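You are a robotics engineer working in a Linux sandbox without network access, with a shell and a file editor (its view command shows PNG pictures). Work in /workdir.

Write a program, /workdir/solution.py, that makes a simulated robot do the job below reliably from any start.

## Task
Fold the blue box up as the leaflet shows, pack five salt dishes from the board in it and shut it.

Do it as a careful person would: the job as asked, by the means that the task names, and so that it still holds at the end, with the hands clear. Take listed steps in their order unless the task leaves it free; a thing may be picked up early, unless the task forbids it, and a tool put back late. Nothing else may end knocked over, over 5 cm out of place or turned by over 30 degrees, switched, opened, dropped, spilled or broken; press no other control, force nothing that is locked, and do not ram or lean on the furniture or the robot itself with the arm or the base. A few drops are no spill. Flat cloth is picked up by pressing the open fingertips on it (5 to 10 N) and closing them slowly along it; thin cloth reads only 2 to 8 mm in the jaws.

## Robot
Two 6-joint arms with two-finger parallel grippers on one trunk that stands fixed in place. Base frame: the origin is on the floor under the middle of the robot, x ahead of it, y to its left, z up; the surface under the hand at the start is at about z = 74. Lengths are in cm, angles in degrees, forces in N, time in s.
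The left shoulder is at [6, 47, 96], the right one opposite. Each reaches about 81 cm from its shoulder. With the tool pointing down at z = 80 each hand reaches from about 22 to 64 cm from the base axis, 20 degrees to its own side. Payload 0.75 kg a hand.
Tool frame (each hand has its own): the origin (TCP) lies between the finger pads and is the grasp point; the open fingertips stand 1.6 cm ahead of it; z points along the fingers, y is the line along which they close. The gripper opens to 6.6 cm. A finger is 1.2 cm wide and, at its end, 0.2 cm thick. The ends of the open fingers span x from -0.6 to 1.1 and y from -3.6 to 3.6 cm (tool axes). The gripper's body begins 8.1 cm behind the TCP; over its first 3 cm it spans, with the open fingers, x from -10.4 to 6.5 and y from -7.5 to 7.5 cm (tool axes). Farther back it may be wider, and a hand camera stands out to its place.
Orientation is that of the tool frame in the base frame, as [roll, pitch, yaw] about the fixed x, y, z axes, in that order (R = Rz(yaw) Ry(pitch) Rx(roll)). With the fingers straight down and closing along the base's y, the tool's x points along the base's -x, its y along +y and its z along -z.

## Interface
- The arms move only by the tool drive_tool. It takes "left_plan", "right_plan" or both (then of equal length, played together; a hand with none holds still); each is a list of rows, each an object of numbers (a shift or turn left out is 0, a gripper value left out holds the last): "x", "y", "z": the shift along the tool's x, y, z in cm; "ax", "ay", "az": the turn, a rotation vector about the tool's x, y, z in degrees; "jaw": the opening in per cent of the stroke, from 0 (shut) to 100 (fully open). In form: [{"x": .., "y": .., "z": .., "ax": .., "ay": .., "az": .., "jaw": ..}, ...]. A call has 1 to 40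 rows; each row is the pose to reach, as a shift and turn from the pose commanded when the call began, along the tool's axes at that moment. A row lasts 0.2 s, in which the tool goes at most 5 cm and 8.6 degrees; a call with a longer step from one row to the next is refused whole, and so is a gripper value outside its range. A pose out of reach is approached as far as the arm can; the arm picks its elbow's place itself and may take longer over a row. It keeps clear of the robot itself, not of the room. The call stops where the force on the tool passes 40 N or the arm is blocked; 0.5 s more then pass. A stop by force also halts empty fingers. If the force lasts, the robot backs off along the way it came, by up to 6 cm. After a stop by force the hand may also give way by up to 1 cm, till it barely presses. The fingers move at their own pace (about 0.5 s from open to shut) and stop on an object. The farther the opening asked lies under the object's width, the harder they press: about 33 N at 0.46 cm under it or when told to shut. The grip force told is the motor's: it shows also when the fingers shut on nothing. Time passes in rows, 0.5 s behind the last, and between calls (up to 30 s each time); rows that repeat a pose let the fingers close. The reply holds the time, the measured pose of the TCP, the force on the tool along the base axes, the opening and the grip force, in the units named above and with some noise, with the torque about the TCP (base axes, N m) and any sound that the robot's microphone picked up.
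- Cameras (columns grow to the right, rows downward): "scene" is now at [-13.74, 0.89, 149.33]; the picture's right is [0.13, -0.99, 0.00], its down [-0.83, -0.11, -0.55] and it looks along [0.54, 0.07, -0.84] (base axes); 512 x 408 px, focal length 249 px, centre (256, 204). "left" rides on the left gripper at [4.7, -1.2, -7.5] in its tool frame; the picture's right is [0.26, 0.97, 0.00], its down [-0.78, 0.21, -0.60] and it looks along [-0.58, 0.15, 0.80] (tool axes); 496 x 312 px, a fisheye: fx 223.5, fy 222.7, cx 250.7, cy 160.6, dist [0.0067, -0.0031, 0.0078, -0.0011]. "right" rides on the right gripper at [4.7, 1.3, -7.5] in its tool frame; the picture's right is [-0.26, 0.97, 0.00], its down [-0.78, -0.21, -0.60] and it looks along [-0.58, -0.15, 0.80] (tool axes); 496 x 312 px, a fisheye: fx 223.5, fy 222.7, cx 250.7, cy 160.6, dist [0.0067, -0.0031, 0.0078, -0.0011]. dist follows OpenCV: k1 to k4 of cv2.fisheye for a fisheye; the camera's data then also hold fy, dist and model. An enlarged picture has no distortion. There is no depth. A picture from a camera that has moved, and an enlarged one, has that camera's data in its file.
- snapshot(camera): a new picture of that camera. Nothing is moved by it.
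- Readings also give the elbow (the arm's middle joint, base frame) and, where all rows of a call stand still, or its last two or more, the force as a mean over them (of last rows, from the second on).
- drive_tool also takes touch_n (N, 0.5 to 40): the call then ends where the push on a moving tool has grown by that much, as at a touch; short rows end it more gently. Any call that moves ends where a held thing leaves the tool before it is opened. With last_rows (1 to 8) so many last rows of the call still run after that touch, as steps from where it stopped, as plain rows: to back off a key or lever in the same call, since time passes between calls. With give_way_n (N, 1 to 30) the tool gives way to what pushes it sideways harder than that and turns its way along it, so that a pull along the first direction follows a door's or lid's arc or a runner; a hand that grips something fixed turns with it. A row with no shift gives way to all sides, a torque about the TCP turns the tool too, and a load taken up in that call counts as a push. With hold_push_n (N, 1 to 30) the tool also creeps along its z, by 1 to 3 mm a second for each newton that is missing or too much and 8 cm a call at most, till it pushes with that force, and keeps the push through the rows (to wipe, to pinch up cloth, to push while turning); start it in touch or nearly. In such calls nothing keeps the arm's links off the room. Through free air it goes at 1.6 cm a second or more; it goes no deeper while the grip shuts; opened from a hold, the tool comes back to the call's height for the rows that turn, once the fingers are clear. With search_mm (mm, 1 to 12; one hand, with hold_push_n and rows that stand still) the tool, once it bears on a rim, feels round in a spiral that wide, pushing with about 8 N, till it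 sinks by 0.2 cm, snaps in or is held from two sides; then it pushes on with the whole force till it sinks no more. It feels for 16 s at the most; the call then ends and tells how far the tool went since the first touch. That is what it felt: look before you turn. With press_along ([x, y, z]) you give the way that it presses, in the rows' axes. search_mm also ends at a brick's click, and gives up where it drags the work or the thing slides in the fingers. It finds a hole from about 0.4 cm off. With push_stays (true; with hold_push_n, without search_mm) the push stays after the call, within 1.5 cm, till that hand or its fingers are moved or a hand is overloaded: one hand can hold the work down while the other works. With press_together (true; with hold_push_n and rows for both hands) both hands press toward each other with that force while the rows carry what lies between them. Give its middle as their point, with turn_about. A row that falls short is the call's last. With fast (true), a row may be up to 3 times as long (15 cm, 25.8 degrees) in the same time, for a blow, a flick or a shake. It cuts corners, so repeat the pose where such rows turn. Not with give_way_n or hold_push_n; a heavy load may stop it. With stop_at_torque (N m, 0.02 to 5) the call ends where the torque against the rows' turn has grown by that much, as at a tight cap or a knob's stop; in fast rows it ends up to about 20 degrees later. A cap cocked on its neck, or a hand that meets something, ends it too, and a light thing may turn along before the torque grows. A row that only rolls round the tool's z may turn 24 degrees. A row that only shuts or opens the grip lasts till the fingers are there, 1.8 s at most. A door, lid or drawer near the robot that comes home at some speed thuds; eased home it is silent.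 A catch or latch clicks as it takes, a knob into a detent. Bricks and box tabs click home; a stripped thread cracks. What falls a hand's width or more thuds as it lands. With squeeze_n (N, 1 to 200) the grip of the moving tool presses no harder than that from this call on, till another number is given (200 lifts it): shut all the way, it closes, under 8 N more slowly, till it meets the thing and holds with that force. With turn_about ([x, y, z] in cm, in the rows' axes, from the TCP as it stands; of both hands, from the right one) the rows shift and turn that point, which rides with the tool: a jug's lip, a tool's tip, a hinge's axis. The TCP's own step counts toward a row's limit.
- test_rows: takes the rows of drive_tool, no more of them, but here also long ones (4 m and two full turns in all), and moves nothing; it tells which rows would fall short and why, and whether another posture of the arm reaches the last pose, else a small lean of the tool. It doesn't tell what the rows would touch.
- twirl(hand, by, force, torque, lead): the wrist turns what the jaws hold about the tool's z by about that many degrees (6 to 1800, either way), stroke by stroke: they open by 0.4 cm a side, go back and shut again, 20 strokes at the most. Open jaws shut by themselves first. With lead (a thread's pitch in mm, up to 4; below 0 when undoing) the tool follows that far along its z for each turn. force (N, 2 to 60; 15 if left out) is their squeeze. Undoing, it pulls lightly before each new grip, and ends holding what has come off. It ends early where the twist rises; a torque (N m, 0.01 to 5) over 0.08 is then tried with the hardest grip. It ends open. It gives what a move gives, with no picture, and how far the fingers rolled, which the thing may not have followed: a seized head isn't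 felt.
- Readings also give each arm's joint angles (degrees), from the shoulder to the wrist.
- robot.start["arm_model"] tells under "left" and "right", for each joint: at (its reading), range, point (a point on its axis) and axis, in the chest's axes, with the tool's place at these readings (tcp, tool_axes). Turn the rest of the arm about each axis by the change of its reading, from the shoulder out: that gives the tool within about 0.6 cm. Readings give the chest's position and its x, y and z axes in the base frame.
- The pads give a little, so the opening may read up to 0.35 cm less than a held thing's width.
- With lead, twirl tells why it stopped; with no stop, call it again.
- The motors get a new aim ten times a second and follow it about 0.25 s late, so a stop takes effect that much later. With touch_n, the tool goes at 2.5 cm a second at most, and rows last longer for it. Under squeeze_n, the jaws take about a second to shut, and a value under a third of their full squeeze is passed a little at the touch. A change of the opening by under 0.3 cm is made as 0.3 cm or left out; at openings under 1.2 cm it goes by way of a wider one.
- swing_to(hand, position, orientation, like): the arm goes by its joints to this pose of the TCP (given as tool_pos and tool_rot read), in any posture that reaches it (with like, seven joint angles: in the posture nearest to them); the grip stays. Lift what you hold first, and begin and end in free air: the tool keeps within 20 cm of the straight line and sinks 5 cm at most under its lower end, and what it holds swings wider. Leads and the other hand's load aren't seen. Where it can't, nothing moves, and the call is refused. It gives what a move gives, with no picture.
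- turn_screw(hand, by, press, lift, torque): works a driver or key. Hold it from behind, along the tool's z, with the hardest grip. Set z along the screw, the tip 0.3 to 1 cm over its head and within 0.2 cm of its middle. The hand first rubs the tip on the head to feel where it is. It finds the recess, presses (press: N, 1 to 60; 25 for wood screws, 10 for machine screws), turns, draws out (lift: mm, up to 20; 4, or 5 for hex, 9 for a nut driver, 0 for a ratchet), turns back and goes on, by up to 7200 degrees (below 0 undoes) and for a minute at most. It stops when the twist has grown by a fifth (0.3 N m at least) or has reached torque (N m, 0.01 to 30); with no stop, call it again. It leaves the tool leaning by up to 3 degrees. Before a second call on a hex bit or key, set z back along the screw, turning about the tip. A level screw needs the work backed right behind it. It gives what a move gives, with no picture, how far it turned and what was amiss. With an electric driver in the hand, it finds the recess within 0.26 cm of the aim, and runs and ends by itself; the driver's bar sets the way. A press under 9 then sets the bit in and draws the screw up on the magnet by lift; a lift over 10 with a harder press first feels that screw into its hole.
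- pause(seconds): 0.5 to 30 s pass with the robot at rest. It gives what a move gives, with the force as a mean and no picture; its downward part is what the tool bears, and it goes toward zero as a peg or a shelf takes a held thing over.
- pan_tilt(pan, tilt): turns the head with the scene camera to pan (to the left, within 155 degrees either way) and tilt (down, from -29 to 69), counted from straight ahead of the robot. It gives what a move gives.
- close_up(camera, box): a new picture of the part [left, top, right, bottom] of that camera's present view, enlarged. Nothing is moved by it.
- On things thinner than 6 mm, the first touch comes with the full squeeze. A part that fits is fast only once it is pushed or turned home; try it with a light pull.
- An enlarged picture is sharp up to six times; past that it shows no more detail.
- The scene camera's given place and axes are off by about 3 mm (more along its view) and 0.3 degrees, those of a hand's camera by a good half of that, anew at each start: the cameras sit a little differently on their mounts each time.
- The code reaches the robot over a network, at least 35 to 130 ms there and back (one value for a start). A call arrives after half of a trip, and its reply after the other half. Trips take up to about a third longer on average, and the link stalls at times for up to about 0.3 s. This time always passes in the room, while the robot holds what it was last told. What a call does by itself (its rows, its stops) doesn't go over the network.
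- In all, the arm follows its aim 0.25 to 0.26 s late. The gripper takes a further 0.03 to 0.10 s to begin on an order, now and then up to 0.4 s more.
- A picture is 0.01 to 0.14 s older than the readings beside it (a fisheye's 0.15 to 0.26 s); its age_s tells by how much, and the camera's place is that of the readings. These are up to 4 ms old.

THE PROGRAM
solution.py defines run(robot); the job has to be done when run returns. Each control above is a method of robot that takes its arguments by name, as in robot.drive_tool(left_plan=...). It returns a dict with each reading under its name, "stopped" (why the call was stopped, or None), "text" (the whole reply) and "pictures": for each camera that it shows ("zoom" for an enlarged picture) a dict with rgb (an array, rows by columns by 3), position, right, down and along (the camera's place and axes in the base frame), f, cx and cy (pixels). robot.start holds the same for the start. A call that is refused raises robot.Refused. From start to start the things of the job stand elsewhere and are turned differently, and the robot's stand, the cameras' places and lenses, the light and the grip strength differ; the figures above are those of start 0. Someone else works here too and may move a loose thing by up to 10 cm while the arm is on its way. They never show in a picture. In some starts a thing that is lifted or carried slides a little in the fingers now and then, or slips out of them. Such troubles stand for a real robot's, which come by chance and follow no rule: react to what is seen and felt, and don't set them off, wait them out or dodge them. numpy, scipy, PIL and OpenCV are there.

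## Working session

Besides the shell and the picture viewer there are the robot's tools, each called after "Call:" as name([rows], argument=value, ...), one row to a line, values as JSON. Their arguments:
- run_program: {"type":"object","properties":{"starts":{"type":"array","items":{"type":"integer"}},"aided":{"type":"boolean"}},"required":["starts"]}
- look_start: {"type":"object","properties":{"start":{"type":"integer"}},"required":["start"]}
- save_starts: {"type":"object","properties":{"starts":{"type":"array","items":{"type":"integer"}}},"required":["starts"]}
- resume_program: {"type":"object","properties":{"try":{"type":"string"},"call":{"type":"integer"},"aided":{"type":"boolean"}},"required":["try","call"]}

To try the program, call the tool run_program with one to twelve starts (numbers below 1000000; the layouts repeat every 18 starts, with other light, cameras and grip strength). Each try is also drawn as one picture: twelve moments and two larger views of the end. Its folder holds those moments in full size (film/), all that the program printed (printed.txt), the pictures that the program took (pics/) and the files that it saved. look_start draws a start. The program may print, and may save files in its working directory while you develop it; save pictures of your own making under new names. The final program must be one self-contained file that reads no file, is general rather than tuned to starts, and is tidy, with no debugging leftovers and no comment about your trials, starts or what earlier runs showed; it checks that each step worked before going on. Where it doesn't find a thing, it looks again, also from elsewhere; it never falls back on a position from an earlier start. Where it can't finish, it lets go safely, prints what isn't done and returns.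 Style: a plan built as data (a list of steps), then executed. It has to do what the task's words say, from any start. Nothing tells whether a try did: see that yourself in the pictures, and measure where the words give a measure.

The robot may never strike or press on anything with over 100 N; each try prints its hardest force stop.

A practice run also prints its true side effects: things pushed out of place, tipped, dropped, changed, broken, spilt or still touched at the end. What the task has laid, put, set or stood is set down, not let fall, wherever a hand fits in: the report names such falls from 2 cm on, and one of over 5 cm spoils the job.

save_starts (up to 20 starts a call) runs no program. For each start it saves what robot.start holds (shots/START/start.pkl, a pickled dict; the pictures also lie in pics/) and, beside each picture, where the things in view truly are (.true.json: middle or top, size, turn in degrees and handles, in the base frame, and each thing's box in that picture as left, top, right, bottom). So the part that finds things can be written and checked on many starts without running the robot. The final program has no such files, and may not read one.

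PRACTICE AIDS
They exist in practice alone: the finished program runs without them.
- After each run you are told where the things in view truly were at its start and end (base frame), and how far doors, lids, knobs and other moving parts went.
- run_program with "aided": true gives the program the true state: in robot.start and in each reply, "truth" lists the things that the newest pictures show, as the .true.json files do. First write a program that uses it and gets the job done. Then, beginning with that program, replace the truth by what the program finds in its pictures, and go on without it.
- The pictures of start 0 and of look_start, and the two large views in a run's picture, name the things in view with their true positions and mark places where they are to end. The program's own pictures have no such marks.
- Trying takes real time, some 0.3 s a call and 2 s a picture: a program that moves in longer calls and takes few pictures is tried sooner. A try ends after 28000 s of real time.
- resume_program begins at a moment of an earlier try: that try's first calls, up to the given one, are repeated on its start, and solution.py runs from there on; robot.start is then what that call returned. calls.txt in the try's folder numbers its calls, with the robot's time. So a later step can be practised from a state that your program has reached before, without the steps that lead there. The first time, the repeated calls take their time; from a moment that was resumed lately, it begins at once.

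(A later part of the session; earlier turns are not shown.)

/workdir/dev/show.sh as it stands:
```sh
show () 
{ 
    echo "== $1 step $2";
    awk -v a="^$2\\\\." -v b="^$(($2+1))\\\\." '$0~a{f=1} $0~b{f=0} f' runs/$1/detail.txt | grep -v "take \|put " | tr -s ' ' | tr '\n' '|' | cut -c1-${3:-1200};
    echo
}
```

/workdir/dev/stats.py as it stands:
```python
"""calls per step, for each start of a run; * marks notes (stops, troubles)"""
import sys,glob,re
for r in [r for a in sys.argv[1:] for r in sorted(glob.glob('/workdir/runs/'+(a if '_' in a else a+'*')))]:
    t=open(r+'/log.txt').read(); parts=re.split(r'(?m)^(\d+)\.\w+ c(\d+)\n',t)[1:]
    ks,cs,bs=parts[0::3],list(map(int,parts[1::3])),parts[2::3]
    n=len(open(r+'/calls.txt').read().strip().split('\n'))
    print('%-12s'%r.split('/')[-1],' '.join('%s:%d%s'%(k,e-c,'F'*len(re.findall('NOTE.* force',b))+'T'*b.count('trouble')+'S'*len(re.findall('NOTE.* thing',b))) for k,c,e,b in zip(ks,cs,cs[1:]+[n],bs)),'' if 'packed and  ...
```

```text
truly, at the start (base frame, cm): blue box middle [32.8, -27.5, 74.1], turned -71.0 degrees; salt dish middle [31.7, 6.1, 76.4], turned 66.0 degrees; blue box inside top [32.9, -27.4, 74.3], turned -71.0 degrees; salt dish middle [45.8, 8.2, 76.4], turned 66.0 degrees; salt dish middle [46.4, -0.4, 76.4], turned 66.0 degrees; salt dish middle [38.4, 11.4, 76.4], turned 66.0 degrees; salt dish middle [39.1, 2.8, 76.4], turned 66.0 degrees; blue box right back ear middle [45.2, -39.2, 74.1], turned to 0.0 degrees (shut 90.0, open 0.0); blue box back wall middle [40.5, -24.9, 74.1], turned to -0.0 degrees (shut 90.0, open 0.0); blue box right lid wing middle [52.4, -35.8, 74.1], turned to 0.0 degrees (shut 90.0, open 0.0); blue box lid middle [47.7, -22.5, 74.1], turned to -0.0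 degrees (shut 90.0, open 0.0); blue box right side middle [37.6, -41.8, 74.1], turned to 0.0 degrees (shut 90.0, open 0.0); blue box lid flap middle [54.5, -20.2, 74.1], turned to -0.0 degrees (shut 90.0, open 0.0); board middle [40.6, 6.3, 74.6], turned 66.0 degrees; blue box right front ear middle [29.8, -44.4, 74.1], turned to 0.0 degrees (shut 90.0, open 0.0); blue box front wall middle [25.1, -30.1, 74.1], turned to -0.0 degrees (shut 90.0, open 0.0)
truly, at the end (base frame, cm): blue box middle [34.3, -17.9, 74.1], turned -92.0 degrees; salt dish middle [47.2, 9.1, 76.4], turned 74.0 degrees; blue box inside top [34.5, -17.9, 74.3], turned -92.0 degrees; salt dish middle [39.7, 11.7, 76.4], turned 71.0 degrees; salt dish middle [49.3, 2.6, 76.4], turned 72.0 degrees; salt dish middle [41.7, 5.0, 76.4], turned 72.0 degrees; salt dish middle [34.0, 7.5, 76.4], turned 72.0 degrees; blue box right side middle [33.8, -31.0, 76.1], turned to 90.8 degrees (shut 90.0, open 0.0); blue box right back ear middle [39.7, -29.0, 76.1], turned to 88.7 degrees (shut 90.0, open 0.0); blue box right front ear middle [28.0, -28.3, 76.1], turned to 87.9 degrees (shut 90.0, open 0.0); blue box right lid wing middle [49.7, -32.6, 74.9], turned to 0.6 degrees (shut 90.0, open 0.0); orange t-shirt middle [56.4, 33.2, 77.2], its own corners (two of the hem, then the upper outer ends) [[55.9, 41.1, 74.1], [56.9, 33.9, 74.1], [46.6, 28.2, 74.1], [64.1, 38.7, 74.1]], the middle of its top edge [54.2, 24.8, 74.5], 21% lying open; blue box inner wall middle [27.5, -17.6, 78.7], turned to 70.7 degrees (shut 90.0, open 0.0); blue box wall top middle [25.8, -17.5, 77.6], turned to 33.4 degrees (shut 90.0, open 0.0); blue box back wall middle [42.4, -18.2, 74.3], turned to 4.5 degrees (shut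 90.0, open 0.0); blue box front wall middle [27.0, -17.6, 75.7], turned to 52.6 degrees (shut 90.0, open 0.0)
truly, parts that move: blue box right back ear turns from 90 (shut) to 0 (open) degrees: 0 at the start, -77.4 to 151.6 on the way, 88.7 at the end; blue box back wall turns from 90 (shut) to 0 (open) degrees: -0 at the start, -2.3 to 25.9 on the way, 4.5 at the end; blue box right lid wing turns from 90 (shut) to 0 (open) degrees: 0 at the start, 0 to 0.6 on the way, 0.6 at the end; blue box lid turns from 90 (shut) to 0 (open) degrees: -0 at the start, -0.3 to 1.7 on the way, -0.3 at the end; blue box right side turns from 90 (shut) to 0 (open) degrees: 0 at the start, 0 to 160.1 on the way, 90.8 at the end; blue box lid flap turns from 90 (shut) to 0 (open) degrees: -0 at the start, -0 to 0.1 on the way, 0.1 at the end; blue box right front ear turns from 90 (shut) to 0 (open) degrees: 0 at the start, -77.5 to 148.4 on the way, 87.9 at the end; blue box front wall turns from 90 (shut) to 0 (open) degrees: -0 at the start, -0.1 to 91.8 on the way, 52.6 at the end

start 78: the program ran to its end; ended at 1348 s after 637 calls; force stops 1, the hardest at 40 N; side effects: none; picture: runs/122_start78/film.png
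truly, at the start (base frame, cm): blue box middle [30.4, -13.4, 74.1], turned -92.0 degrees; salt dish middle [44.9, 16.2, 76.4], turned 2.0 degrees; blue box inside top [30.6, -13.4, 74.3], turned -92.0 degrees; salt dish middle [44.6, 24.2, 76.4], turned 2.0 degrees; salt dish middle [45.2, 8.2, 76.4], turned 2.0 degrees; salt dish middle [52.3, 20.5, 76.4], turned 2.0 degrees; salt dish middle [52.7, 12.5, 76.4], turned 2.0 degrees; blue box back wall middle [38.5, -13.6, 74.1], turned to -0.0 degrees (shut 90.0, open 0.0); blue box left side middle [30.8, 1.7, 74.1], turned to 0.0 degrees (shut 90.0, open 0.0); blue box left back ear middle [38.9, 1.4, 74.1], turned to 0.0 degrees (shut 90.0, open 0.0); blue box front wall middle [22.3, -13.2, 74.1], turned to -0.0 degrees (shut 90.0, open 0.0); blue box lid middle [46.1, -13.8, 74.1], turned to -0.0 degrees (shut 90.0, open 0.0); blue box left lid wing middle [46.8, 0.3, 74.1], turned to 0.0 degrees (shut 90.0, open 0.0); blue box left front ear middle [22.6, 1.9, 74.1], turned to 0.0 degrees (shut 90.0, open 0.0); blue box wall top middle [20.0, -13.1, 74.1], turned to -0.0 degrees (shut 90.0, open 0.0); blue box inner wall middle [17.8, -13.1, 74.1], turned to 0.0 degrees (shut 90.0, open 0.0)
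truly, at the end (base frame, cm): blue box inside top [36.0, -14.1, 74.3], turned -179.0 degrees; orange t-shirt middle [56.4, 43.2, 77.2], its own corners (two of the hem, then the upper outer ends) [[55.9, 51.1, 74.1], [56.8, 43.9, 74.1], [46.6, 38.3, 74.1], [64.1, 48.7, 74.1]], the middle of its top edge [54.2, 34.8, 74.5], 21% lying open; blue box back wall middle [36.1, -20.2, 76.1], turned to 87.0 degrees (shut 90.0, open 0.0); blue box lid middle [36.0, -14.6, 77.7], turned to 96.1 degrees (shut 90.0, open 0.0); board middle [48.7, 16.3, 74.6], turned 2.0 degrees; blue box right lid wing middle [23.3, -14.7, 76.3], turned to 91.7 degrees (shut 90.0, open 0.0); blue box right side middle [22.9, -14.2, 76.1], turned to 91.9 degrees (shut 90.0, open 0.0); blue box left side middle [49.1, -13.6, 76.1], turned to 90.6 degrees (shut 90.0, open 0.0); blue box wall top middle [35.8, -8.1, 78.1], turned to 88.4 degrees (shut 90.0, open 0.0); blue box lid flap middle [35.9, -8.9, 75.9], turned to 83.2 degrees (shut 90.0, open 0.0); blue box inner wall middle [35.8, -8.5, 76.2], turned to 90.5 degrees (shut 90.0, open 0.0); blue box front wall middle [35.8, -7.7, 76.1], turned to 89.2 degrees (shut 90.0, open 0.0)
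truly, parts that move: blue box back wall turns from 90 (shut) to 0 (open) degrees: -0 at the start, -0.4 to 90.6 on the way, 87 at the end; blue box left side turns from 90 (shut) to 0 (open) degrees: 0 at the start, -0.1 to 158 on the way, 90.6 at the end; blue box left back ear turns from 90 (shut) to 0 (open) degrees: 0 at the start, -70.8 to 145.3 on the way, 89.3 at the end; blue box front wall turns from 90 (shut) to 0 (open) degrees: -0 at the start, -0.4 to 90.8 on the way, 89.2 at the end; blue box lid turns from 90 (shut) to 0 (open) degrees: -0 at the start, -0.1 to 96.3 on the way, 96.1 at the end; blue box left lid wing turns from 90 (shut) to 0 (open) degrees: 0 at the start, -2.5 to 153.6 on the way, 90.5 at the end; blue box left front ear turns from 90 (shut) to 0 (open) degrees: 0 at the start, -70.8 to 148.4 on the way, 89.5 at the end; blue box wall top turns from 90 (shut) to 0 (open) degrees: -0 at the start, -0 to 98.9 on the way, 88.4 at the end

start 79: the program ran to its end; ended at 1327 s after 624 calls; force stops 1, the hardest at 40 N; side effects: none; picture: runs/122_start79/film.png
truly, at the start (base frame, cm): blue box middle [38.5, -24.3, 74.1], turned -105.0 degrees; salt dish middle [40.5, 4.0, 76.4], turned 4.0 degrees; blue box inside top [38.6, -24.4, 74.3], turned -105.0 degrees; salt dish middle [47.3, 16.4, 76.4], turned 4.0 degrees; salt dish middle [39.4, 19.9, 76.4], turned 4.0 degrees; salt dish middle [39.9, 11.9, 76.4], turned 4.0 degrees; salt dish middle [47.8, 8.5, 76.4], turned 4.0 degrees; blue box front wall middle [30.6, -22.2, 74.1], turned to -0.0 degrees (shut 90.0, open 0.0); blue box wall top middle [28.4, -21.6, 74.1], turned to -0.0 degrees (shut 90.0, open 0.0); blue box left front ear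 middle [34.4, -7.6, 74.1], turned to 0.0 degrees (shut 90.0, open 0.0); blue box inner wall middle [26.2, -21.1, 74.1], turned to 0.0 degrees (shut 90.0, open 0.0); blue box left side middle [42.3, -9.7, 74.1], turned to 0.0 degrees (shut 90.0, open 0.0); board middle [43.7, 12.2, 74.6], turned 4.0 degrees; blue box back wall middle [46.3, -26.4, 74.1], turned to -0.0 degrees (shut 90.0, open 0.0); blue box left back ear middle [50.1, -11.8, 74.1], turned to 0.0 degrees (shut 90.0, open 0.0); blue box right front ear middle [26.6, -36.8, 74.1], turned to 0.0 degrees (shut 90.0, open 0.0)
truly, at the end (base frame, cm): blue box middle [35.6, -14.7, 74.1], turned -177.0 degrees; blue box inside top [35.6, -14.8, 74.3], turned -177.0 degrees; orange t-shirt middle [61.4, 38.2, 77.2], its own corners (two of the hem, then the upper outer ends) [[60.9, 46.1, 74.1], [61.9, 38.9, 74.1], [51.6, 33.2, 74.1], [69.1, 43.7, 74.1]], the middle of its top edge [59.2, 29.8, 74.5], 21% lying open; blue box back wall middle [35.9, -20.9, 76.1], turned to 87.0 degrees (shut 90.0, open 0.0); blue box lid middle [35.7, -15.4, 77.7], turned to 96.2 degrees (shut 90.0, open 0.0); blue box right lid wing middle [23.0, -15.8, 76.3], turned to 90.7 degrees (shut 90.0, open 0.0); blue box right side middle [22.6, -15.3, 76.1], turned to 91.7 degrees (shut 90.0, open 0.0); blue box left lid wing middle [48.3, -14.6, 76.3], turned to 90.4 degrees (shut 90.0, open 0.0); blue box left side middle [48.7, -14.0, 76.1], turned to 91.3 degrees (shut 90.0, open 0.0); board middle [43.7, 12.6, 74.6], turned 4.0 degrees; blue box wall top middle [35.4, -8.8, 78.1], turned to 86.9 degrees (shut 90.0, open 0.0); blue box lid flap middle [35.4, -9.7, 75.9], turned to 83.1 degrees (shut 90.0, open 0.0); blue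 box inner wall middle [35.4, -9.2, 76.2], turned to 92.1 degrees (shut 90.0, open 0.0); blue box front wall middle [35.3, -8.5, 76.1], turned to 89.2 degrees (shut 90.0, open 0.0); blue box right front ear middle [24.7, -9.3, 76.0], turned to 89.5 degrees (shut 90.0, open 0.0)
truly, parts that move: blue box front wall turns from 90 (shut) to 0 (open) degrees: -0 at the start, -0.2 to 90.9 on the way, 89.2 at the end; blue box wall top turns from 90 (shut) to 0 (open) degrees: -0 at the start, -0 to 98.7 on the way, 86.9 at the end; blue box left front ear turns from 90 (shut) to 0 (open) degrees: 0 at the start, -71.5 to 145.8 on the way, 89.5 at the end; blue box inner wall turns from 90 (shut) to 0 (open) degrees: 0 at the start, -0.2 to 110.1 on the way, 92.1 at the end; blue box left side turns from 90 (shut) to 0 (open) degrees: 0 at the start, -0.1 to 158.3 on the way, 91.3 at the end; blue box back wall turns from 90 (shut) to 0 (open) degrees: -0 at the start, -0.4 to 90.6 on the way, 87 at the end; blue box left back ear turns from 90 (shut) to 0 (open) degrees: 0 at the start, -71.5 to 149.2 on the way, 89.3 at the end; blue box right front ear turns from 90 (shut) to 0 (open) degrees: 0 at the start, -78.9 to 147.7 on the way, 89.5 at the end

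start 81: the program ran to its end; ended at 1267 s after 579 calls; force stops 0; side effects: none; picture: runs/122_start81/film.png
truly, at the start (base frame, cm): blue box middle [32.1, -18.4, 74.1], turned -115.0 degrees; salt dish middle [40.8, 12.1, 76.4], turned -92.0 degrees; blue box inside top [32.3, -18.5, 74.3], turned -115.0 degrees; salt dish middle [48.8, 11.8, 76.4], turned -92.0 degrees; salt dish middle [52.6, 4.1, 76.4], turned -92.0 degrees; salt dish middle [44.6, 4.3, 76.4], turned -92.0 degrees; salt dish middle [56.8, 11.5, 76.4], turned -92.0 degrees; blue box left front ear middle [31.1, -1.3, 74.1], turned to 0.0 degrees (shut 90.0, open 0.0); blue box front wall middle [24.8, -14.9, 74.1], turned to -0.0 degrees (shut 90.0, open 0.0); board middle [48.7, 8.0, 74.6], turned -92.0 degrees; blue box wall top middle [22.7, -13.9, 74.1], turned to -0.0 degrees (shut 90.0, open 0.0); blue box back wall middle [39.4, -21.9, 74.1], turned to -0.0 degrees (shut 90.0, open 0.0); blue box inner wall middle [20.7, -13.0, 74.1], turned to 0.0 degrees (shut 90.0, open 0.0); blue box left side middle [38.6, -4.8, 74.1], turned to 0.0 degrees (shut 90.0, open 0.0); blue box left back ear middle [45.9, -8.3, 74.1], turned to 0.0 degrees (shut 90.0, open 0.0); blue box lid middle [46.3, -25.2, 74.1], turned to -0.0 degrees (shut 90.0, open 0.0)
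truly, at the end (base frame, cm): blue box middle [35.4, -12.6, 74.1], turned -179.0 degrees; blue box inside top [35.4, -12.8, 74.3], turned -179.0 degrees; orange t-shirt middle [56.4, 38.2, 77.2], its own corners (two of the hem, then the upper outer ends) [[55.9, 46.1, 74.1], [56.9, 38.9, 74.1], [46.6, 33.2, 74.1], [64.1, 43.7, 74.1]], the middle of its top edge [54.2, 29.8, 74.5], 21% lying open; blue box back wall middle [35.6, -18.9, 76.1], turned to 87.0 degrees (shut 90.0, open 0.0); blue box lid middle [35.4, -13.3, 77.7], turned to 96.3 degrees (shut 90.0, open 0.0); blue box right lid wing middle [22.7, -13.4, 76.3], turned to 89.7 degrees (shut 90.0, open 0.0); blue box left lid wing middle [48.2, -12.9, 76.3], turned to 88.4 degrees (shut 90.0, open 0.0); blue box right side middle [22.3, -12.9, 76.1], turned to 91.8 degrees (shut 90.0, open 0.0); blue box left side middle [48.5, -12.3, 76.1], turned to 90.5 degrees (shut 90.0, open 0.0); blue box lid flap middle [35.3, -7.6, 75.9], turned to 83.0 degrees (shut 90.0, open 0.0); blue box wall top middle [35.3, -6.8, 78.0], turned to 94.1 degrees (shut 90.0, open 0.0); blue box inner wall middle [35.3, -7.2, 76.1], turned to 84.8 degrees (shut 90.0, open 0.0); box leaflet middle [73.4, -24.5, 87.3], turned -79.0 degrees; blue box front wall middle [35.3, -6.4, 76.1], turned to 89.3 degrees (shut 90.0, open 0.0)
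truly, parts that move: blue box left front ear turns from 90 (shut) to 0 (open) degrees: 0 at the start, -77.3 to 146.1 on the way, 89.5 at the end; blue box front wall turns from 90 (shut) to 0 (open) degrees: -0 at the start, -0.1 to 90.9 on the way, 89.3 at the end; blue box wall top turns from 90 (shut) to 0 (open) degrees: -0 at the start, -0 to 98.9 on the way, 94.1 at the end; blue box back wall turns from 90 (shut) to 0 (open) degrees: -0 at the start, -0.5 to 90.6 on the way, 87 at the end; blue box inner wall turns from 90 (shut) to 0 (open) degrees: 0 at the start, -0.2 to 103.8 on the way, 84.8 at the end; blue box left side turns from 90 (shut) to 0 (open) degrees: 0 at the start, -0.1 to 160.1 on the way, 90.5 at the end; blue box left back ear turns from 90 (shut) to 0 (open) degrees: 0 at the start, -77.2 to 144.5 on the way, 89.3 at the end; blue box lid turns from 90 (shut) to 0 (open) degrees: -0 at the start, -0.1 to 96.3 on the way, 96.3 at the end

start 83: the program ran to its end; ended at 1331 s after 628 calls; force stops 0; side effects: none; picture: runs/122_start83/film.png
truly, at the start (base frame, cm): blue box middle [37.2, -20.8, 74.1], turned -98.0 degrees; salt dish middle [33.6, 16.7, 76.4], turned -94.0 degrees; blue box inside top [37.3, -20.8, 74.3], turned -98.0 degrees; salt dish middle [37.1, 8.8, 76.4], turned -94.0 degrees; salt dish middle [41.6, 16.2, 76.4], turned -94.0 degrees; salt dish middle [49.6, 15.7, 76.4], turned -94.0 degrees; salt dish middle [45.1, 8.3, 76.4], turned -94.0 degrees; blue box left front ear middle [31.0, -4.7, 74.1], turned to 0.0 degrees (shut 90.0, open 0.0); blue box left side middle [39.2, -5.8, 74.1], turned to 0.0 degrees (shut 90.0, open 0.0); board middle [41.3, 12.4, 74.6], turned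 -94.0 degrees; blue box front wall middle [29.1, -19.7, 74.1], turned to -0.0 degrees (shut 90.0, open 0.0); blue box wall top middle [26.8, -19.4, 74.1], turned to -0.0 degrees (shut 90.0, open 0.0); blue box inner wall middle [24.6, -19.1, 74.1], turned to 0.0 degrees (shut 90.0, open 0.0); blue box left back ear middle [47.2, -6.9, 74.1], turned to 0.0 degrees (shut 90.0, open 0.0); blue box back wall middle [45.2, -21.9, 74.1], turned to -0.0 degrees (shut 90.0, open 0.0); blue box left lid wing middle [54.9, -9.0, 74.1], turned to 0.0 degrees (shut 90.0, open 0.0)
truly, at the end (base frame, cm): blue box inside top [35.4, -15.1, 74.3], turned 180.0 degrees; orange t-shirt middle [56.4, 43.2, 77.2], its own corners (two of the hem, then the upper outer ends) [[55.9, 51.1, 74.1], [56.9, 43.9, 74.1], [46.6, 38.2, 74.1], [64.1, 48.7, 74.1]], the middle of its top edge [54.2, 34.8, 74.5], 21% lying open; blue box back wall middle [35.3, -21.2, 76.1], turned to 86.8 degrees (shut 90.0, open 0.0); blue box lid middle [35.4, -15.7, 78.0], turned to 93.7 degrees (shut 90.0, open 0.0); blue box right lid wing middle [22.7, -15.4, 76.6], turned to 93.0 degrees (shut 90.0, open 0.0); board middle [41.3, 12.4, 74.6], turned -94.0 degrees; blue box left side middle [48.5, -15.0, 76.1], turned to 90.3 degrees (shut 90.0, open 0.0); blue box right side middle [22.3, -14.9, 76.1], turned to 91.7 degrees (shut 90.0, open 0.0); blue box lid flap middle [35.4, -9.9, 76.4], turned to 85.5 degrees (shut 90.0, open 0.0); blue box wall top middle [35.4, -9.1, 78.1], turned to 89.8 degrees (shut 90.0, open 0.0); blue box inner wall middle [35.4, -9.5, 76.2], turned to 89.2 degrees (shut 90.0, open 0.0); blue box front wall middle [35.4, -8.8, 76.1], turned to 89.2 degrees (shut 90.0, open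 0.0)
truly, parts that move: blue box left front ear turns from 90 (shut) to 0 (open) degrees: 0 at the start, -77.3 to 150.4 on the way, 89.5 at the end; blue box left side turns from 90 (shut) to 0 (open) degrees: 0 at the start, -0.1 to 160.1 on the way, 90.3 at the end; blue box front wall turns from 90 (shut) to 0 (open) degrees: -0 at the start, -0.6 to 90.9 on the way, 89.2 at the end; blue box wall top turns from 90 (shut) to 0 (open) degrees: -0 at the start, -0 to 98.9 on the way, 89.8 at the end; blue box inner wall turns from 90 (shut) to 0 (open) degrees: 0 at the start, -0.2 to 109.3 on the way, 89.2 at the end; blue box left back ear turns from 90 (shut) to 0 (open) degrees: 0 at the start, -77.3 to 143.9 on the way, 89.3 at the end; blue box back wall turns from 90 (shut) to 0 (open) degrees: -0 at the start, -1.4 to 90.7 on the way, 86.8 at the end; blue box left lid wing turns from 90 (shut) to 0 (open) degrees: 0 at the start, -0.2 to 151 on the way, 89.7 at the end

start 84: the program ran to its end; ended at 1316 s after 623 calls; force stops 3, the hardest at 47 N; side effects: none; picture: runs/122_start84/film.png
truly, at the start (base frame, cm): blue box middle [34.4, -23.1, 74.1], turned -119.0 degrees; salt dish middle [41.2, 11.1, 76.4], turned -89.0 degrees; blue box inside top [34.6, -23.2, 74.3], turned -119.0 degrees; salt dish middle [49.2, 11.2, 76.4], turned -89.0 degrees; salt dish middle [37.3, 3.4, 76.4], turned -89.0 degrees; salt dish middle [45.3, 3.5, 76.4], turned -89.0 degrees; salt dish middle [33.2, 11.0, 76.4], turned -89.0 degrees; board middle [41.3, 7.3, 74.6], turned -89.0 degrees; blue box back wall middle [41.5, -27.1, 74.1], turned to -0.0 degrees (shut 90.0, open 0.0); blue box left front ear middle [34.7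, -5.9, 74.1], turned to 0.0 degrees (shut 90.0, open 0.0); blue box front wall middle [27.3, -19.1, 74.1], turned to -0.0 degrees (shut 90.0, open 0.0); blue box wall top middle [25.3, -18.0, 74.1], turned to -0.0 degrees (shut 90.0, open 0.0); blue box left side middle [41.8, -9.9, 74.1], turned to 0.0 degrees (shut 90.0, open 0.0); blue box inner wall middle [23.4, -16.9, 74.1], turned to 0.0 degrees (shut 90.0, open 0.0); blue box left back ear middle [48.8, -13.9, 74.1], turned to 0.0 degrees (shut 90.0, open 0.0); blue box lid middle [48.1, -30.8, 74.1], turned to -0.0 degrees (shut 90.0, open 0.0)
truly, at the end (base frame, cm): blue box inside top [35.2, -14.9, 74.3], turned -178.0 degrees; orange t-shirt middle [56.4, 38.2, 77.2], its own corners (two of the hem, then the upper outer ends) [[55.9, 46.1, 74.1], [56.9, 38.9, 74.1], [46.6, 33.2, 74.1], [64.1, 43.7, 74.1]], the middle of its top edge [54.2, 29.8, 74.5], 21% lying open; blue box back wall middle [35.5, -21.0, 76.1], turned to 87.0 degrees (shut 90.0, open 0.0); blue box lid middle [35.3, -15.5, 77.7], turned to 96.2 degrees (shut 90.0, open 0.0); blue box right lid wing middle [22.6, -15.8, 76.3], turned to 89.5 degrees (shut 90.0, open 0.0); blue box left lid wing middle [47.9, -14.8, 76.3], turned to 90.2 degrees (shut 90.0, open 0.0); blue box right side middle [22.1, -15.3, 76.1], turned to 90.7 degrees (shut 90.0, open 0.0); blue box left side middle [48.3, -14.2, 76.1], turned to 90.6 degrees (shut 90.0, open 0.0); blue box wall top middle [35.0, -8.9, 78.1], turned to 88.0 degrees (shut 90.0, open 0.0); blue box lid flap middle [35.0, -9.8, 75.9], turned to 83.2 degrees (shut 90.0, open 0.0); blue box inner wall middle [35.0, -9.3, 76.2], turned to 90.9 degrees (shut 90.0, open 0.0); blue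 box front wall middle [35.0, -8.6, 76.1], turned to 89.2 degrees (shut 90.0, open 0.0); blue box right front ear middle [24.3, -9.4, 76.1], turned to 89.5 degrees (shut 90.0, open 0.0)
truly, parts that move: blue box back wall turns from 90 (shut) to 0 (open) degrees: -0 at the start, -1.3 to 90.6 on the way, 87 at the end; blue box left front ear turns from 90 (shut) to 0 (open) degrees: 0 at the start, -76.2 to 147.2 on the way, 89.5 at the end; blue box front wall turns from 90 (shut) to 0 (open) degrees: -0 at the start, -0.3 to 90.7 on the way, 89.2 at the end; blue box wall top turns from 90 (shut) to 0 (open) degrees: -0 at the start, -0 to 98.6 on the way, 88 at the end; blue box left side turns from 90 (shut) to 0 (open) degrees: 0 at the start, -0.1 to 159.8 on the way, 90.6 at the end; blue box inner wall turns from 90 (shut) to 0 (open) degrees: 0 at the start, -0.2 to 109.3 on the way, 90.9 at the end; blue box left back ear turns from 90 (shut) to 0 (open) degrees: 0 at the start, -76.2 to 144.4 on the way, 89.3 at the end; blue box lid turns from 90 (shut) to 0 (open) degrees: -0 at the start, -0.3 to 96.3 on the way, 96.2 at the end

start 86: the program ran to its end; ended at 1393 s after 649 calls; force stops 2, the hardest at 40 N; side effects: none; picture: runs/122_start86/film.png
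truly, at the start (base frame, cm): blue box middle [39.1, -23.1, 74.1], turned -97.0 degrees; salt dish middle [57.2, 10.1, 76.4], turned -97.0 degrees; blue box inside top [39.2, -23.1, 74.3], turned -97.0 degrees; salt dish middle [52.3, 3.0, 76.4], turned -97.0 degrees; salt dish middle [41.3, 12.0, 76.4], turned -97.0 degrees; salt dish middle [49.2, 11.0, 76.4], turned -97.0 degrees; salt dish middle [44.4, 4.0, 76.4], turned -97.0 degrees; blue box front wall middle [31.0, -22.1, 74.1], turned to -0.0 degrees (shut 90.0, open 0.0); blue box wall top middle [28.7, -21.8, 74.1], turned to -0.0 degrees (shut 90.0, open 0.0); blue box inner wall middle [26.5, -21.5, 74.1], turned to 0.0 degrees (shut 90.0, open 0.0); board middle [48.8, 7.3, 74.6], turned -97.0 degrees; blue box left front ear middle [32.8, -7.1, 74.1], turned to 0.0 degrees (shut 90.0, open 0.0); blue box left side middle [41.0, -8.1, 74.1], turned to 0.0 degrees (shut 90.0, open 0.0); blue box back wall middle [47.1, -24.1, 74.1], turned to -0.0 degrees (shut 90.0, open 0.0); blue box right front ear middle [29.0, -37.0, 74.1], turned to 0.0 degrees (shut 90.0, open 0.0); blue box left back ear middle [49.0, -9.2, 74.1], turned to 0.0 degrees (shut 90.0, open 0.0)
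truly, at the end (base frame, cm): blue box inside top [35.1, -13.9, 74.3], turned -177.0 degrees; orange t-shirt middle [61.4, 38.2, 77.2], its own corners (two of the hem, then the upper outer ends) [[60.9, 46.1, 74.1], [61.9, 38.9, 74.1], [51.6, 33.2, 74.1], [69.1, 43.7, 74.1]], the middle of its top edge [59.2, 29.8, 74.5], 21% lying open; blue box back wall middle [35.4, -19.9, 76.1], turned to 87.0 degrees (shut 90.0, open 0.0); blue box lid middle [35.2, -14.4, 77.7], turned to 96.2 degrees (shut 90.0, open 0.0); blue box right lid wing middle [22.5, -14.8, 76.3], turned to 90.8 degrees (shut 90.0, open 0.0); blue box left lid wing middle [47.8, -13.6, 76.3], turned to 90.9 degrees (shut 90.0, open 0.0); blue box right side middle [22.1, -14.3, 76.1], turned to 91.8 degrees (shut 90.0, open 0.0); blue box left side middle [48.2, -13.1, 76.1], turned to 90.9 degrees (shut 90.0, open 0.0); blue box wall top middle [34.8, -7.8, 78.1], turned to 88.3 degrees (shut 90.0, open 0.0); blue box lid flap middle [34.9, -8.7, 75.9], turned to 83.2 degrees (shut 90.0, open 0.0); blue box inner wall middle [34.9, -8.2, 76.2], turned to 90.7 degrees (shut 90.0, open 0.0); blue box front wall middle [34.8, -7.5, 76.1], turned to 89.2 degrees (shut 90.0, open 0.0); blue box right front ear middle [24.2, -8.4, 76.0], turned to 89.5 degrees (shut 90.0, open 0.0)
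truly, parts that move: blue box front wall turns from 90 (shut) to 0 (open) degrees: -0 at the start, -0.1 to 90.7 on the way, 89.2 at the end; blue box wall top turns from 90 (shut) to 0 (open) degrees: -0 at the start, -0 to 98.9 on the way, 88.3 at the end; blue box inner wall turns from 90 (shut) to 0 (open) degrees: 0 at the start, -0.2 to 110.4 on the way, 90.7 at the end; blue box left front ear turns from 90 (shut) to 0 (open) degrees: 0 at the start, -77.6 to 145.8 on the way, 89.5 at the end; blue box left side turns from 90 (shut) to 0 (open) degrees: 0 at the start, -0.1 to 160.2 on the way, 90.9 at the end; blue box back wall turns from 90 (shut) to 0 (open) degrees: -0 at the start, -1.7 to 90.6 on the way, 87 at the end; blue box right front ear turns from 90 (shut) to 0 (open) degrees: 0 at the start, -77.6 to 148.3 on the way, 89.5 at the end; blue box left back ear turns from 90 (shut) to 0 (open) degrees: 0 at the start, -77.6 to 148.1 on the way, 89.3 at the end

start 87: the program ran to its end; ended at 1252 s after 570 calls; force stops 1, the hardest at 40 N; side effects: none; picture: runs/122_start87/film.png
truly, at the start (base frame, cm): blue box middle [37.0, -18.2, 74.1], turned -105.0 degrees; salt dish middle [43.2, 15.5, 76.4], turned -74.0 degrees; blue box inside top [37.1, -18.3, 74.3], turned -105.0 degrees; salt dish middle [50.9, 17.8, 76.4], turned -74.0 degrees; salt dish middle [49.2, 9.4, 76.4], turned -74.0 degrees; salt dish middle [35.6, 13.3, 76.4], turned -74.0 degrees; salt dish middle [41.5, 7.1, 76.4], turned -74.0 degrees; blue box wall top middle [26.9, -15.6, 74.1], turned to -0.0 degrees (shut 90.0, open 0.0); blue box inner wall middle [24.7, -15.0, 74.1], turned to 0.0 degrees (shut 90.0, open 0.0);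 blue box front wall middle [29.1, -16.2, 74.1], turned to -0.0 degrees (shut 90.0, open 0.0); blue box left front ear middle [32.8, -1.5, 74.1], turned to 0.0 degrees (shut 90.0, open 0.0); blue box left side middle [40.8, -3.6, 74.1], turned to 0.0 degrees (shut 90.0, open 0.0); blue box back wall middle [44.8, -20.3, 74.1], turned to -0.0 degrees (shut 90.0, open 0.0); blue box right front ear middle [25.2, -30.7, 74.1], turned to 0.0 degrees (shut 90.0, open 0.0); blue box left back ear middle [48.6, -5.7, 74.1], turned to 0.0 degrees (shut 90.0, open 0.0); board middle [44.3, 11.9, 74.6], turned -74.0 degrees
truly, at the end (base frame, cm): blue box inside top [35.1, -13.4, 74.3], turned -177.0 degrees; orange t-shirt middle [56.4, 38.2, 77.2], its own corners (two of the hem, then the upper outer ends) [[55.9, 46.1, 74.1], [56.9, 38.9, 74.1], [46.6, 33.2, 74.1], [64.1, 43.7, 74.1]], the middle of its top edge [54.2, 29.8, 74.5], 21% lying open; blue box back wall middle [35.4, -19.5, 76.1], turned to 86.9 degrees (shut 90.0, open 0.0); blue box lid middle [35.1, -13.9, 77.8], turned to 96.0 degrees (shut 90.0, open 0.0); blue box right lid wing middle [22.4, -14.4, 76.3], turned to 89.0 degrees (shut 90.0, open 0.0); blue box right side middle [22.0, -13.9, 76.1], turned to 91.7 degrees (shut 90.0, open 0.0); blue box left side middle [48.2, -12.5, 76.1], turned to 90.9 degrees (shut 90.0, open 0.0); board middle [44.3, 11.9, 74.6], turned -74.0 degrees; blue box lid flap middle [34.8, -8.2, 75.9], turned to 83.3 degrees (shut 90.0, open 0.0); blue box wall top middle [34.8, -7.4, 78.1], turned to 90.4 degrees (shut 90.0, open 0.0); blue box inner wall middle [34.8, -7.7, 76.1], turned to 88.5 degrees (shut 90.0, open 0.0); blue box front wall middle [34.8, -7.0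, 76.1], turned to 89.2 degrees (shut 90.0, open 0.0)
truly, parts that move: blue box wall top turns from 90 (shut) to 0 (open) degrees: -0 at the start, -0 to 98.9 on the way, 90.4 at the end; blue box inner wall turns from 90 (shut) to 0 (open) degrees: 0 at the start, -0.1 to 108.3 on the way, 88.5 at the end; blue box front wall turns from 90 (shut) to 0 (open) degrees: -0 at the start, -0.1 to 90.9 on the way, 89.2 at the end; blue box left front ear turns from 90 (shut) to 0 (open) degrees: 0 at the start, -73.7 to 147.4 on the way, 89.5 at the end; blue box left side turns from 90 (shut) to 0 (open) degrees: 0 at the start, -0.1 to 158.9 on the way, 90.9 at the end; blue box back wall turns from 90 (shut) to 0 (open) degrees: -0 at the start, -1.1 to 90.6 on the way, 86.9 at the end; blue box right front ear turns from 90 (shut) to 0 (open) degrees: 0 at the start, -78.3 to 148.4 on the way, 89.5 at the end; blue box left back ear turns from 90 (shut) to 0 (open) degrees: 0 at the start, -73.6 to 144.8 on the way, 89.3 at the end

start 94: the program ran to its end; ended at 1176 s after 544 calls; force stops 2, the hardest at 40 N; side effects: none; picture: runs/122_start94/film.png
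truly, at the start (base frame, cm): blue box middle [42.7, -26.0, 74.1], turned -77.0 degrees; salt dish middle [62.4, 6.3, 76.4], turned -91.0 degrees; blue box inside top [42.9, -25.9, 74.3], turned -77.0 degrees; salt dish middle [46.4, 6.6, 76.4], turned -91.0 degrees; salt dish middle [58.2, -1.2, 76.4], turned -91.0 degrees; salt dish middle [54.4, 6.4, 76.4], turned -91.0 degrees; salt dish middle [50.2, -1.1, 76.4], turned -91.0 degrees; blue box front wall middle [34.8, -27.8, 74.1], turned to -0.0 degrees (shut 90.0, open 0.0); blue box wall top middle [32.6, -28.3, 74.1], turned to -0.0 degrees (shut 90.0, open 0.0); blue box inner wall middle [30.4, -28.8, 74.1], turned to 0.0 degrees (shut 90.0, open 0.0); blue box right side middle [46.1, -40.7, 74.1], turned to 0.0 degrees (shut 90.0, open 0.0); blue box back wall middle [50.7, -24.2, 74.1], turned to -0.0 degrees (shut 90.0, open 0.0); blue box right front ear middle [38.0, -42.5, 74.1], turned to 0.0 degrees (shut 90.0, open 0.0); blue box right back ear middle [53.9, -38.9, 74.1], turned to 0.0 degrees (shut 90.0, open 0.0); blue box lid middle [58.1, -22.5, 74.1], turned to -0.0 degrees (shut 90.0, open 0.0); blue box left side middle [39.4, -11.2, 74.1], turned to 0.0 degrees (shut 90.0, open 0.0)
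truly, at the end (base frame, cm): blue box middle [33.2, -19.1, 74.2], turned -94.0 degrees; salt dish middle [62.4, 7.5, 76.4], turned -89.0 degrees; blue box inside top [33.4, -19.1, 74.3], turned -94.0 degrees; salt dish middle [46.5, 7.1, 76.4], turned -89.0 degrees; salt dish middle [58.5, -0.1, 76.4], turned -89.0 degrees; salt dish middle [54.5, 7.3, 76.4], turned -89.0 degrees; salt dish middle [50.6, -0.4, 76.4], turned -89.0 degrees; blue box right side middle [32.3, -32.2, 76.1], turned to 91.9 degrees (shut 90.0, open 0.0); blue box right back ear middle [38.3, -30.4, 76.0], turned to 87.8 degrees (shut 90.0, open 0.0); blue box right lid wing middle [48.1, -34.4, 74.2], turned to 0.5 degrees (shut 90.0, open 0.0); blue box right front ear middle [26.6, -29.3, 76.0], turned to 88.6 degrees (shut 90.0, open 0.0); blue box inner wall middle [26.6, -18.6, 78.4], turned to 71.2 degrees (shut 90.0, open 0.0); blue box back wall middle [41.4, -19.7, 74.2], turned to -0.0 degrees (shut 90.0, open 0.0); blue box wall top middle [24.7, -18.5, 77.6], turned to 41.1 degrees (shut 90.0, open 0.0); blue box front wall middle [25.9, -18.6, 75.7], turned to 52.1 degrees (shut 90.0, open 0.0); blue box lid middle [48.9, -20.3, 74.2], turned to 0.0 degrees (shut 90.0, open 0.0)
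truly, parts that move: blue box front wall turns from 90 (shut) to 0 (open) degrees: -0 at the start, -1.5 to 90.7 on the way, 52.1 at the end; blue box wall top turns from 90 (shut) to 0 (open) degrees: -0 at the start, -0 to 78.9 on the way, 41.1 at the end; blue box inner wall turns from 90 (shut) to 0 (open) degrees: 0 at the start, -0.1 to 119.9 on the way, 71.2 at the end; blue box right side turns from 90 (shut) to 0 (open) degrees: 0 at the start, 0 to 160.9 on the way, 91.9 at the end; blue box back wall turns from 90 (shut) to 0 (open) degrees: -0 at the start, -1.2 to 11.1 on the way, -0 at the end; blue box right front ear turns from 90 (shut) to 0 (open) degrees: 0 at the start, -78.9 to 149.6 on the way, 88.6 at the end; blue box right back ear turns from 90 (shut) to 0 (open) degrees: 0 at the start, -78.9 to 149.8 on the way, 87.8 at the end; blue box lid turns from 90 (shut) to 0 (open) degrees: -0 at the start, -0.1 to 2.4 on the way, 0 at the end
```

```bash
cd /workdir; python3 dev/stats.py 122 2>&1 | tail -14; source dev/show.sh; for s in 106 75 94; do show 122_start$s 11 500; show 122_start$s 12 1500; done
```

```text
122_start106 1:28 2:12 3:32 4:16 5:20 6:20 7:28 8:33 9:31 10:31 11:17 12:175TTTTT FAIL
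122_start70  1:43 2:12 3:21 4:20F 5:20 6:20 7:15 8:20 9:30 10:32 11:17 12:25 13:15 14:20 15:38 16:21 17:18 18:32 19:20 20:20 21:18 22:20 23:36 
122_start75  0:9 1:28 2:12 3:30 4:18 5:20 6:20 7:28 8:33 9:31 10:74 11:17 12:133FFTTTTT 24:29 FAIL
122_start78  1:28 2:12 3:22 4:19F 5:20 6:19 7:27 8:33 9:31 10:33 11:17 12:26 13:15 14:20 15:28 16:37T 17:19 18:32 19:35T 20:40 21:20 22:20 23:36 
122_start79  0:8 1:37 2:12 3:31 4:20F 5:20 6:19 7:28 8:34 9:31 10:32 11:17 12:27 13:15 14:19 15:28 16:21 17:19 18:31 19:20 20:20 21:20 22:19 23:35 24:13 
122_start81  0:9 1:18 2:12 3:31 4:18 5:20 6:19 7:27 8:21 9:31 10:33 11:17 12:26 13:15 14:20 15:29 16:21 17:18 18:22 19:20 20:20 21:19 22:20 23:32 24:13 
122_start83  1:73 2:12 3:32 4:18 5:20 6:20 7:28 8:21 9:30 10:33 11:17 12:25 13:15 14:20 15:29 16:22 17:19 18:32 19:18 20:19 21:20 22:20 23:37 
122_start84  0:9 1:53FFFT 2:12 3:32 4:18 5:20 6:14 7:13 8:22 9:30 10:33 11:29 12:27 13:15 14:20 15:29 16:22 17:19 18:33 19:20 20:20 21:19 22:19 23:34 24:13 
122_start86  0:9 1:77 2:12 3:32 4:22FF 5:20 6:20 7:28 8:20 9:31 10:33 11:17 12:27 13:15 14:20 15:28 16:22 17:19 18:24 19:20 20:19 21:20 22:20 23:33 24:13 
122_start87  1:28 2:11 3:32 4:19F 5:20 6:13 7:28 8:21 9:30 10:31 11:17 12:26 13:15 14:21 15:29 16:22 17:20 18:24 19:20 20:19 21:19 22:20 23:37 
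122_start88  1:41 2:12 3:22 4:18 5:20 6:20 7:27 8:20 9:31 10:33 11:17 12:27 13:15 14:20 15:29 16:22 17:18 18:23 19:19 20:20 21:19 22:20 23:36 
122_start94  0:9 1:28 2:12 3:32 4:33FF 5:20 6:20 7:27 8:39 9:31 10:33 11:17 12:175TTTTT 24:20 FAIL
== 122_start106 step 11
11.raise_front c299| right under_flap 1.0 [-12.4, 10, 40, -24]| left holder 1.5 [6.6, [4.5, 3.0], -25, 24]| [316] front=44|

== 122_start106 step 12
12.roll_front c316| right roll 0.9 [180, -7.0, -12]| left holder 0.5 [6.6, [6.3, 7.5], -25, 42]| [325] ls=88| trouble the tabs do not click into their slots| [349] (33.4 -10.0 3) top=38 inner=71 ERR inner 79/71 top 28/38| [352] front=52| right roll 0.3 [0, -7.0, 5]| left holder 1.4 [6.6, [6.3, 9.0], 0, 30]| [354] ERR top 28/38| trouble the tabs do not click into their slots| [383] ERR inner 56/71 top 52/38| right roll 0.4 [0, -7.0, 5]| left holder 1.5 [6.6, [6.3, 9.0], 0, 30]| [392] ERR inner 54/71| trouble the tabs do not click into their slots| [416] ERR inner 81/71 top 27/38| [419] ERR top 27/38| right roll 0.4 [0, -7.0, 5]| left holder 1.5 [6.6, [6.3, 9.0], 0, 30]| trouble the tabs do not click into their slots| [450] ERR inner 79/71 top 27/38| right roll 0.4 [0, -7.0, 5]| left holder 1.3 [6.6, [6.3, 9.0], 0, 24]| [455] ERR top 27/38| trouble the tabs do not click into their slots| [484] ERR inner 78/71 top 29/38|Could not roll the inner wall into its slots: the tabs do not click into their slots.|Not done: roll the inner wall into its slots; start the back wall's crease; raise the back wall; fold the lid's right wing; fold the lid's left wing; fold the lid's flap; pack dish 1; pack dish 2; pack dish 3; pack dish 4; pack dish 5; shut the lid|cpu 58 of 87|

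== 122_start75 step 11
11.raise_front c351| right under_flap 1.4 [-12.4, 10, 30, -12]| left holder 1.1 [6.6, [4.5, 6.0], -25, 30]| [368] front=42|

== 122_start75 step 12
12.roll_front c368| right roll 1.1 [180, -7.0, -12]| left holder 0.6 [6.6, [6.3, 7.5], -25, 42]| [377] ls=80| trouble the tabs do not click into their slots| [394] (32.6 -17.1 3) top=19 inner=58 back=4 ls=77 lw=4 ERR inner 42/58 top 40/19| [402] front=52| right roll -0.2 [180, -7.0, 5]| left holder 1.5 [6.6, [6.3, 7.5], -25, 30]| [404] lfe=86 ERR ls 89/77 inner 41/58 top 39/19| [409] back=0| NOTE 412 right OOR: row 7 (row 7: joint 6 at its end (1 is at the shoulder); short by 0.1 cm and 3.0 degrees)| trouble the right hand cannot reach its way| [419] back=4| [422] ERR inner 32/58 top 51/21 front 45/52| trouble the right hand has no room for its work| right slide 1.5 [0, 0]| [424] ERR inner 32/58 top 51/21| [431] (35.3 -16.6 5) | right roll 1.0 [0, -7.0, -12]| left holder 0.5 [6.6, [6.3, 7.5], -25, 42]| [438] back=0 ERR inner 32/58 top 49/21| NOTE 441 r20 r force| NOTE 443 r17 r force| NOTE 445 r18 r held| trouble the right hand meets too much force| [453] (35.7 -16.4 8) top=26 back=4| right slide 1.5 [0, 0]| right roll 1.2 [0, -7.0, -12]| left holder 0.6 [3.5, [6.3, 9.0], 0, 42]| [473] back=0| trouble the tabs do not click into their slots| [496] top=34 inner=71 back=4 ls=87|Could not roll the inner wall into its slots: the tabs do not click into their slots.|24.push_board c501| left pushing 1.5 [1, 0, 0, 15]| wished [-2.3 -5.1] board [44. 12.5] 69.0 true None| left pushing 1.5 [1, 0, 0, 15]| wished [-1.7 -4.3] board [43.5 9.5] 72.0 true None| [521] (34.7 -17.5 0) | left push

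== 122_start94 step 11
11.raise_front c332| right under_flap 1.3 [-12.4, 10, 40, -12]| left holder 1.5 [6.6, [4.5, 6.0], -25, 36]| [349] front=45|

== 122_start94 step 12
12.roll_front c349| right roll 1.2 [180, -7.0, -12]| left holder 0.5 [6.6, [6.3, 7.5], -25, 42]| [358] ls=86| trouble the tabs do not click into their slots| [382] (35.2 -16.3 3) top=41 inner=70 ERR inner 80/70 top 30/41| [385] front=52| right roll 0.7 [0, -7.0, -5]| left holder 1.3 [6.6, [6.3, 7.5], -25, 36]| [387] ERR top 30/41| trouble the tabs do not click into their slots| [416] ERR inner 83/71 top 29/41| right roll 0.5 [0, -7.0, -5]| left holder 1.2 [6.6, [6.3, 7.5], -25, 36]| [421] ERR top 25/41| trouble the tabs do not click into their slots| [450] ls=89 ERR inner 77/71 top 32/41| [453] ERR top 27/41| right roll 0.3 [0, -7.0, -5]| left holder 1.1 [6.6, [6.3, 7.5], -25, 36]| trouble the tabs do not click into their slots| [487] ERR inner 78/71 top 28/41| right roll 0.4 [0, -7.0, -5]| left holder 1.2 [6.6, [6.3, 9.0], 0, 36]| [489] ERR top 28/41| NOTE 496 r20 r held| trouble the tabs do not click into their slots| [519] ERR inner 80/71 top 30/41|Could not roll the inner wall into its slots: the tabs do not click into their slots.|24.push_board c524| left pushing 1.5 [1, 0, 0, 15]| wished [-0. -3.] board [54. 6.] 90.0 true None| [535] (33.7 -17.7 -0) ERR top 26/41| left pushing 1.5 [1, 0, 0, 15]| wished [-0. -2.8] board [54.5 3.5] 90.0 true None| [544] (33.4 -19.0 -4) |Not done: roll the inner wall into its slots; start the back wall's crease; raise the back wall; fold the lid's right wing; fold the lid's left wing; fold the lid's flap; pack dish 1; pack dish 2; pack dis
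```

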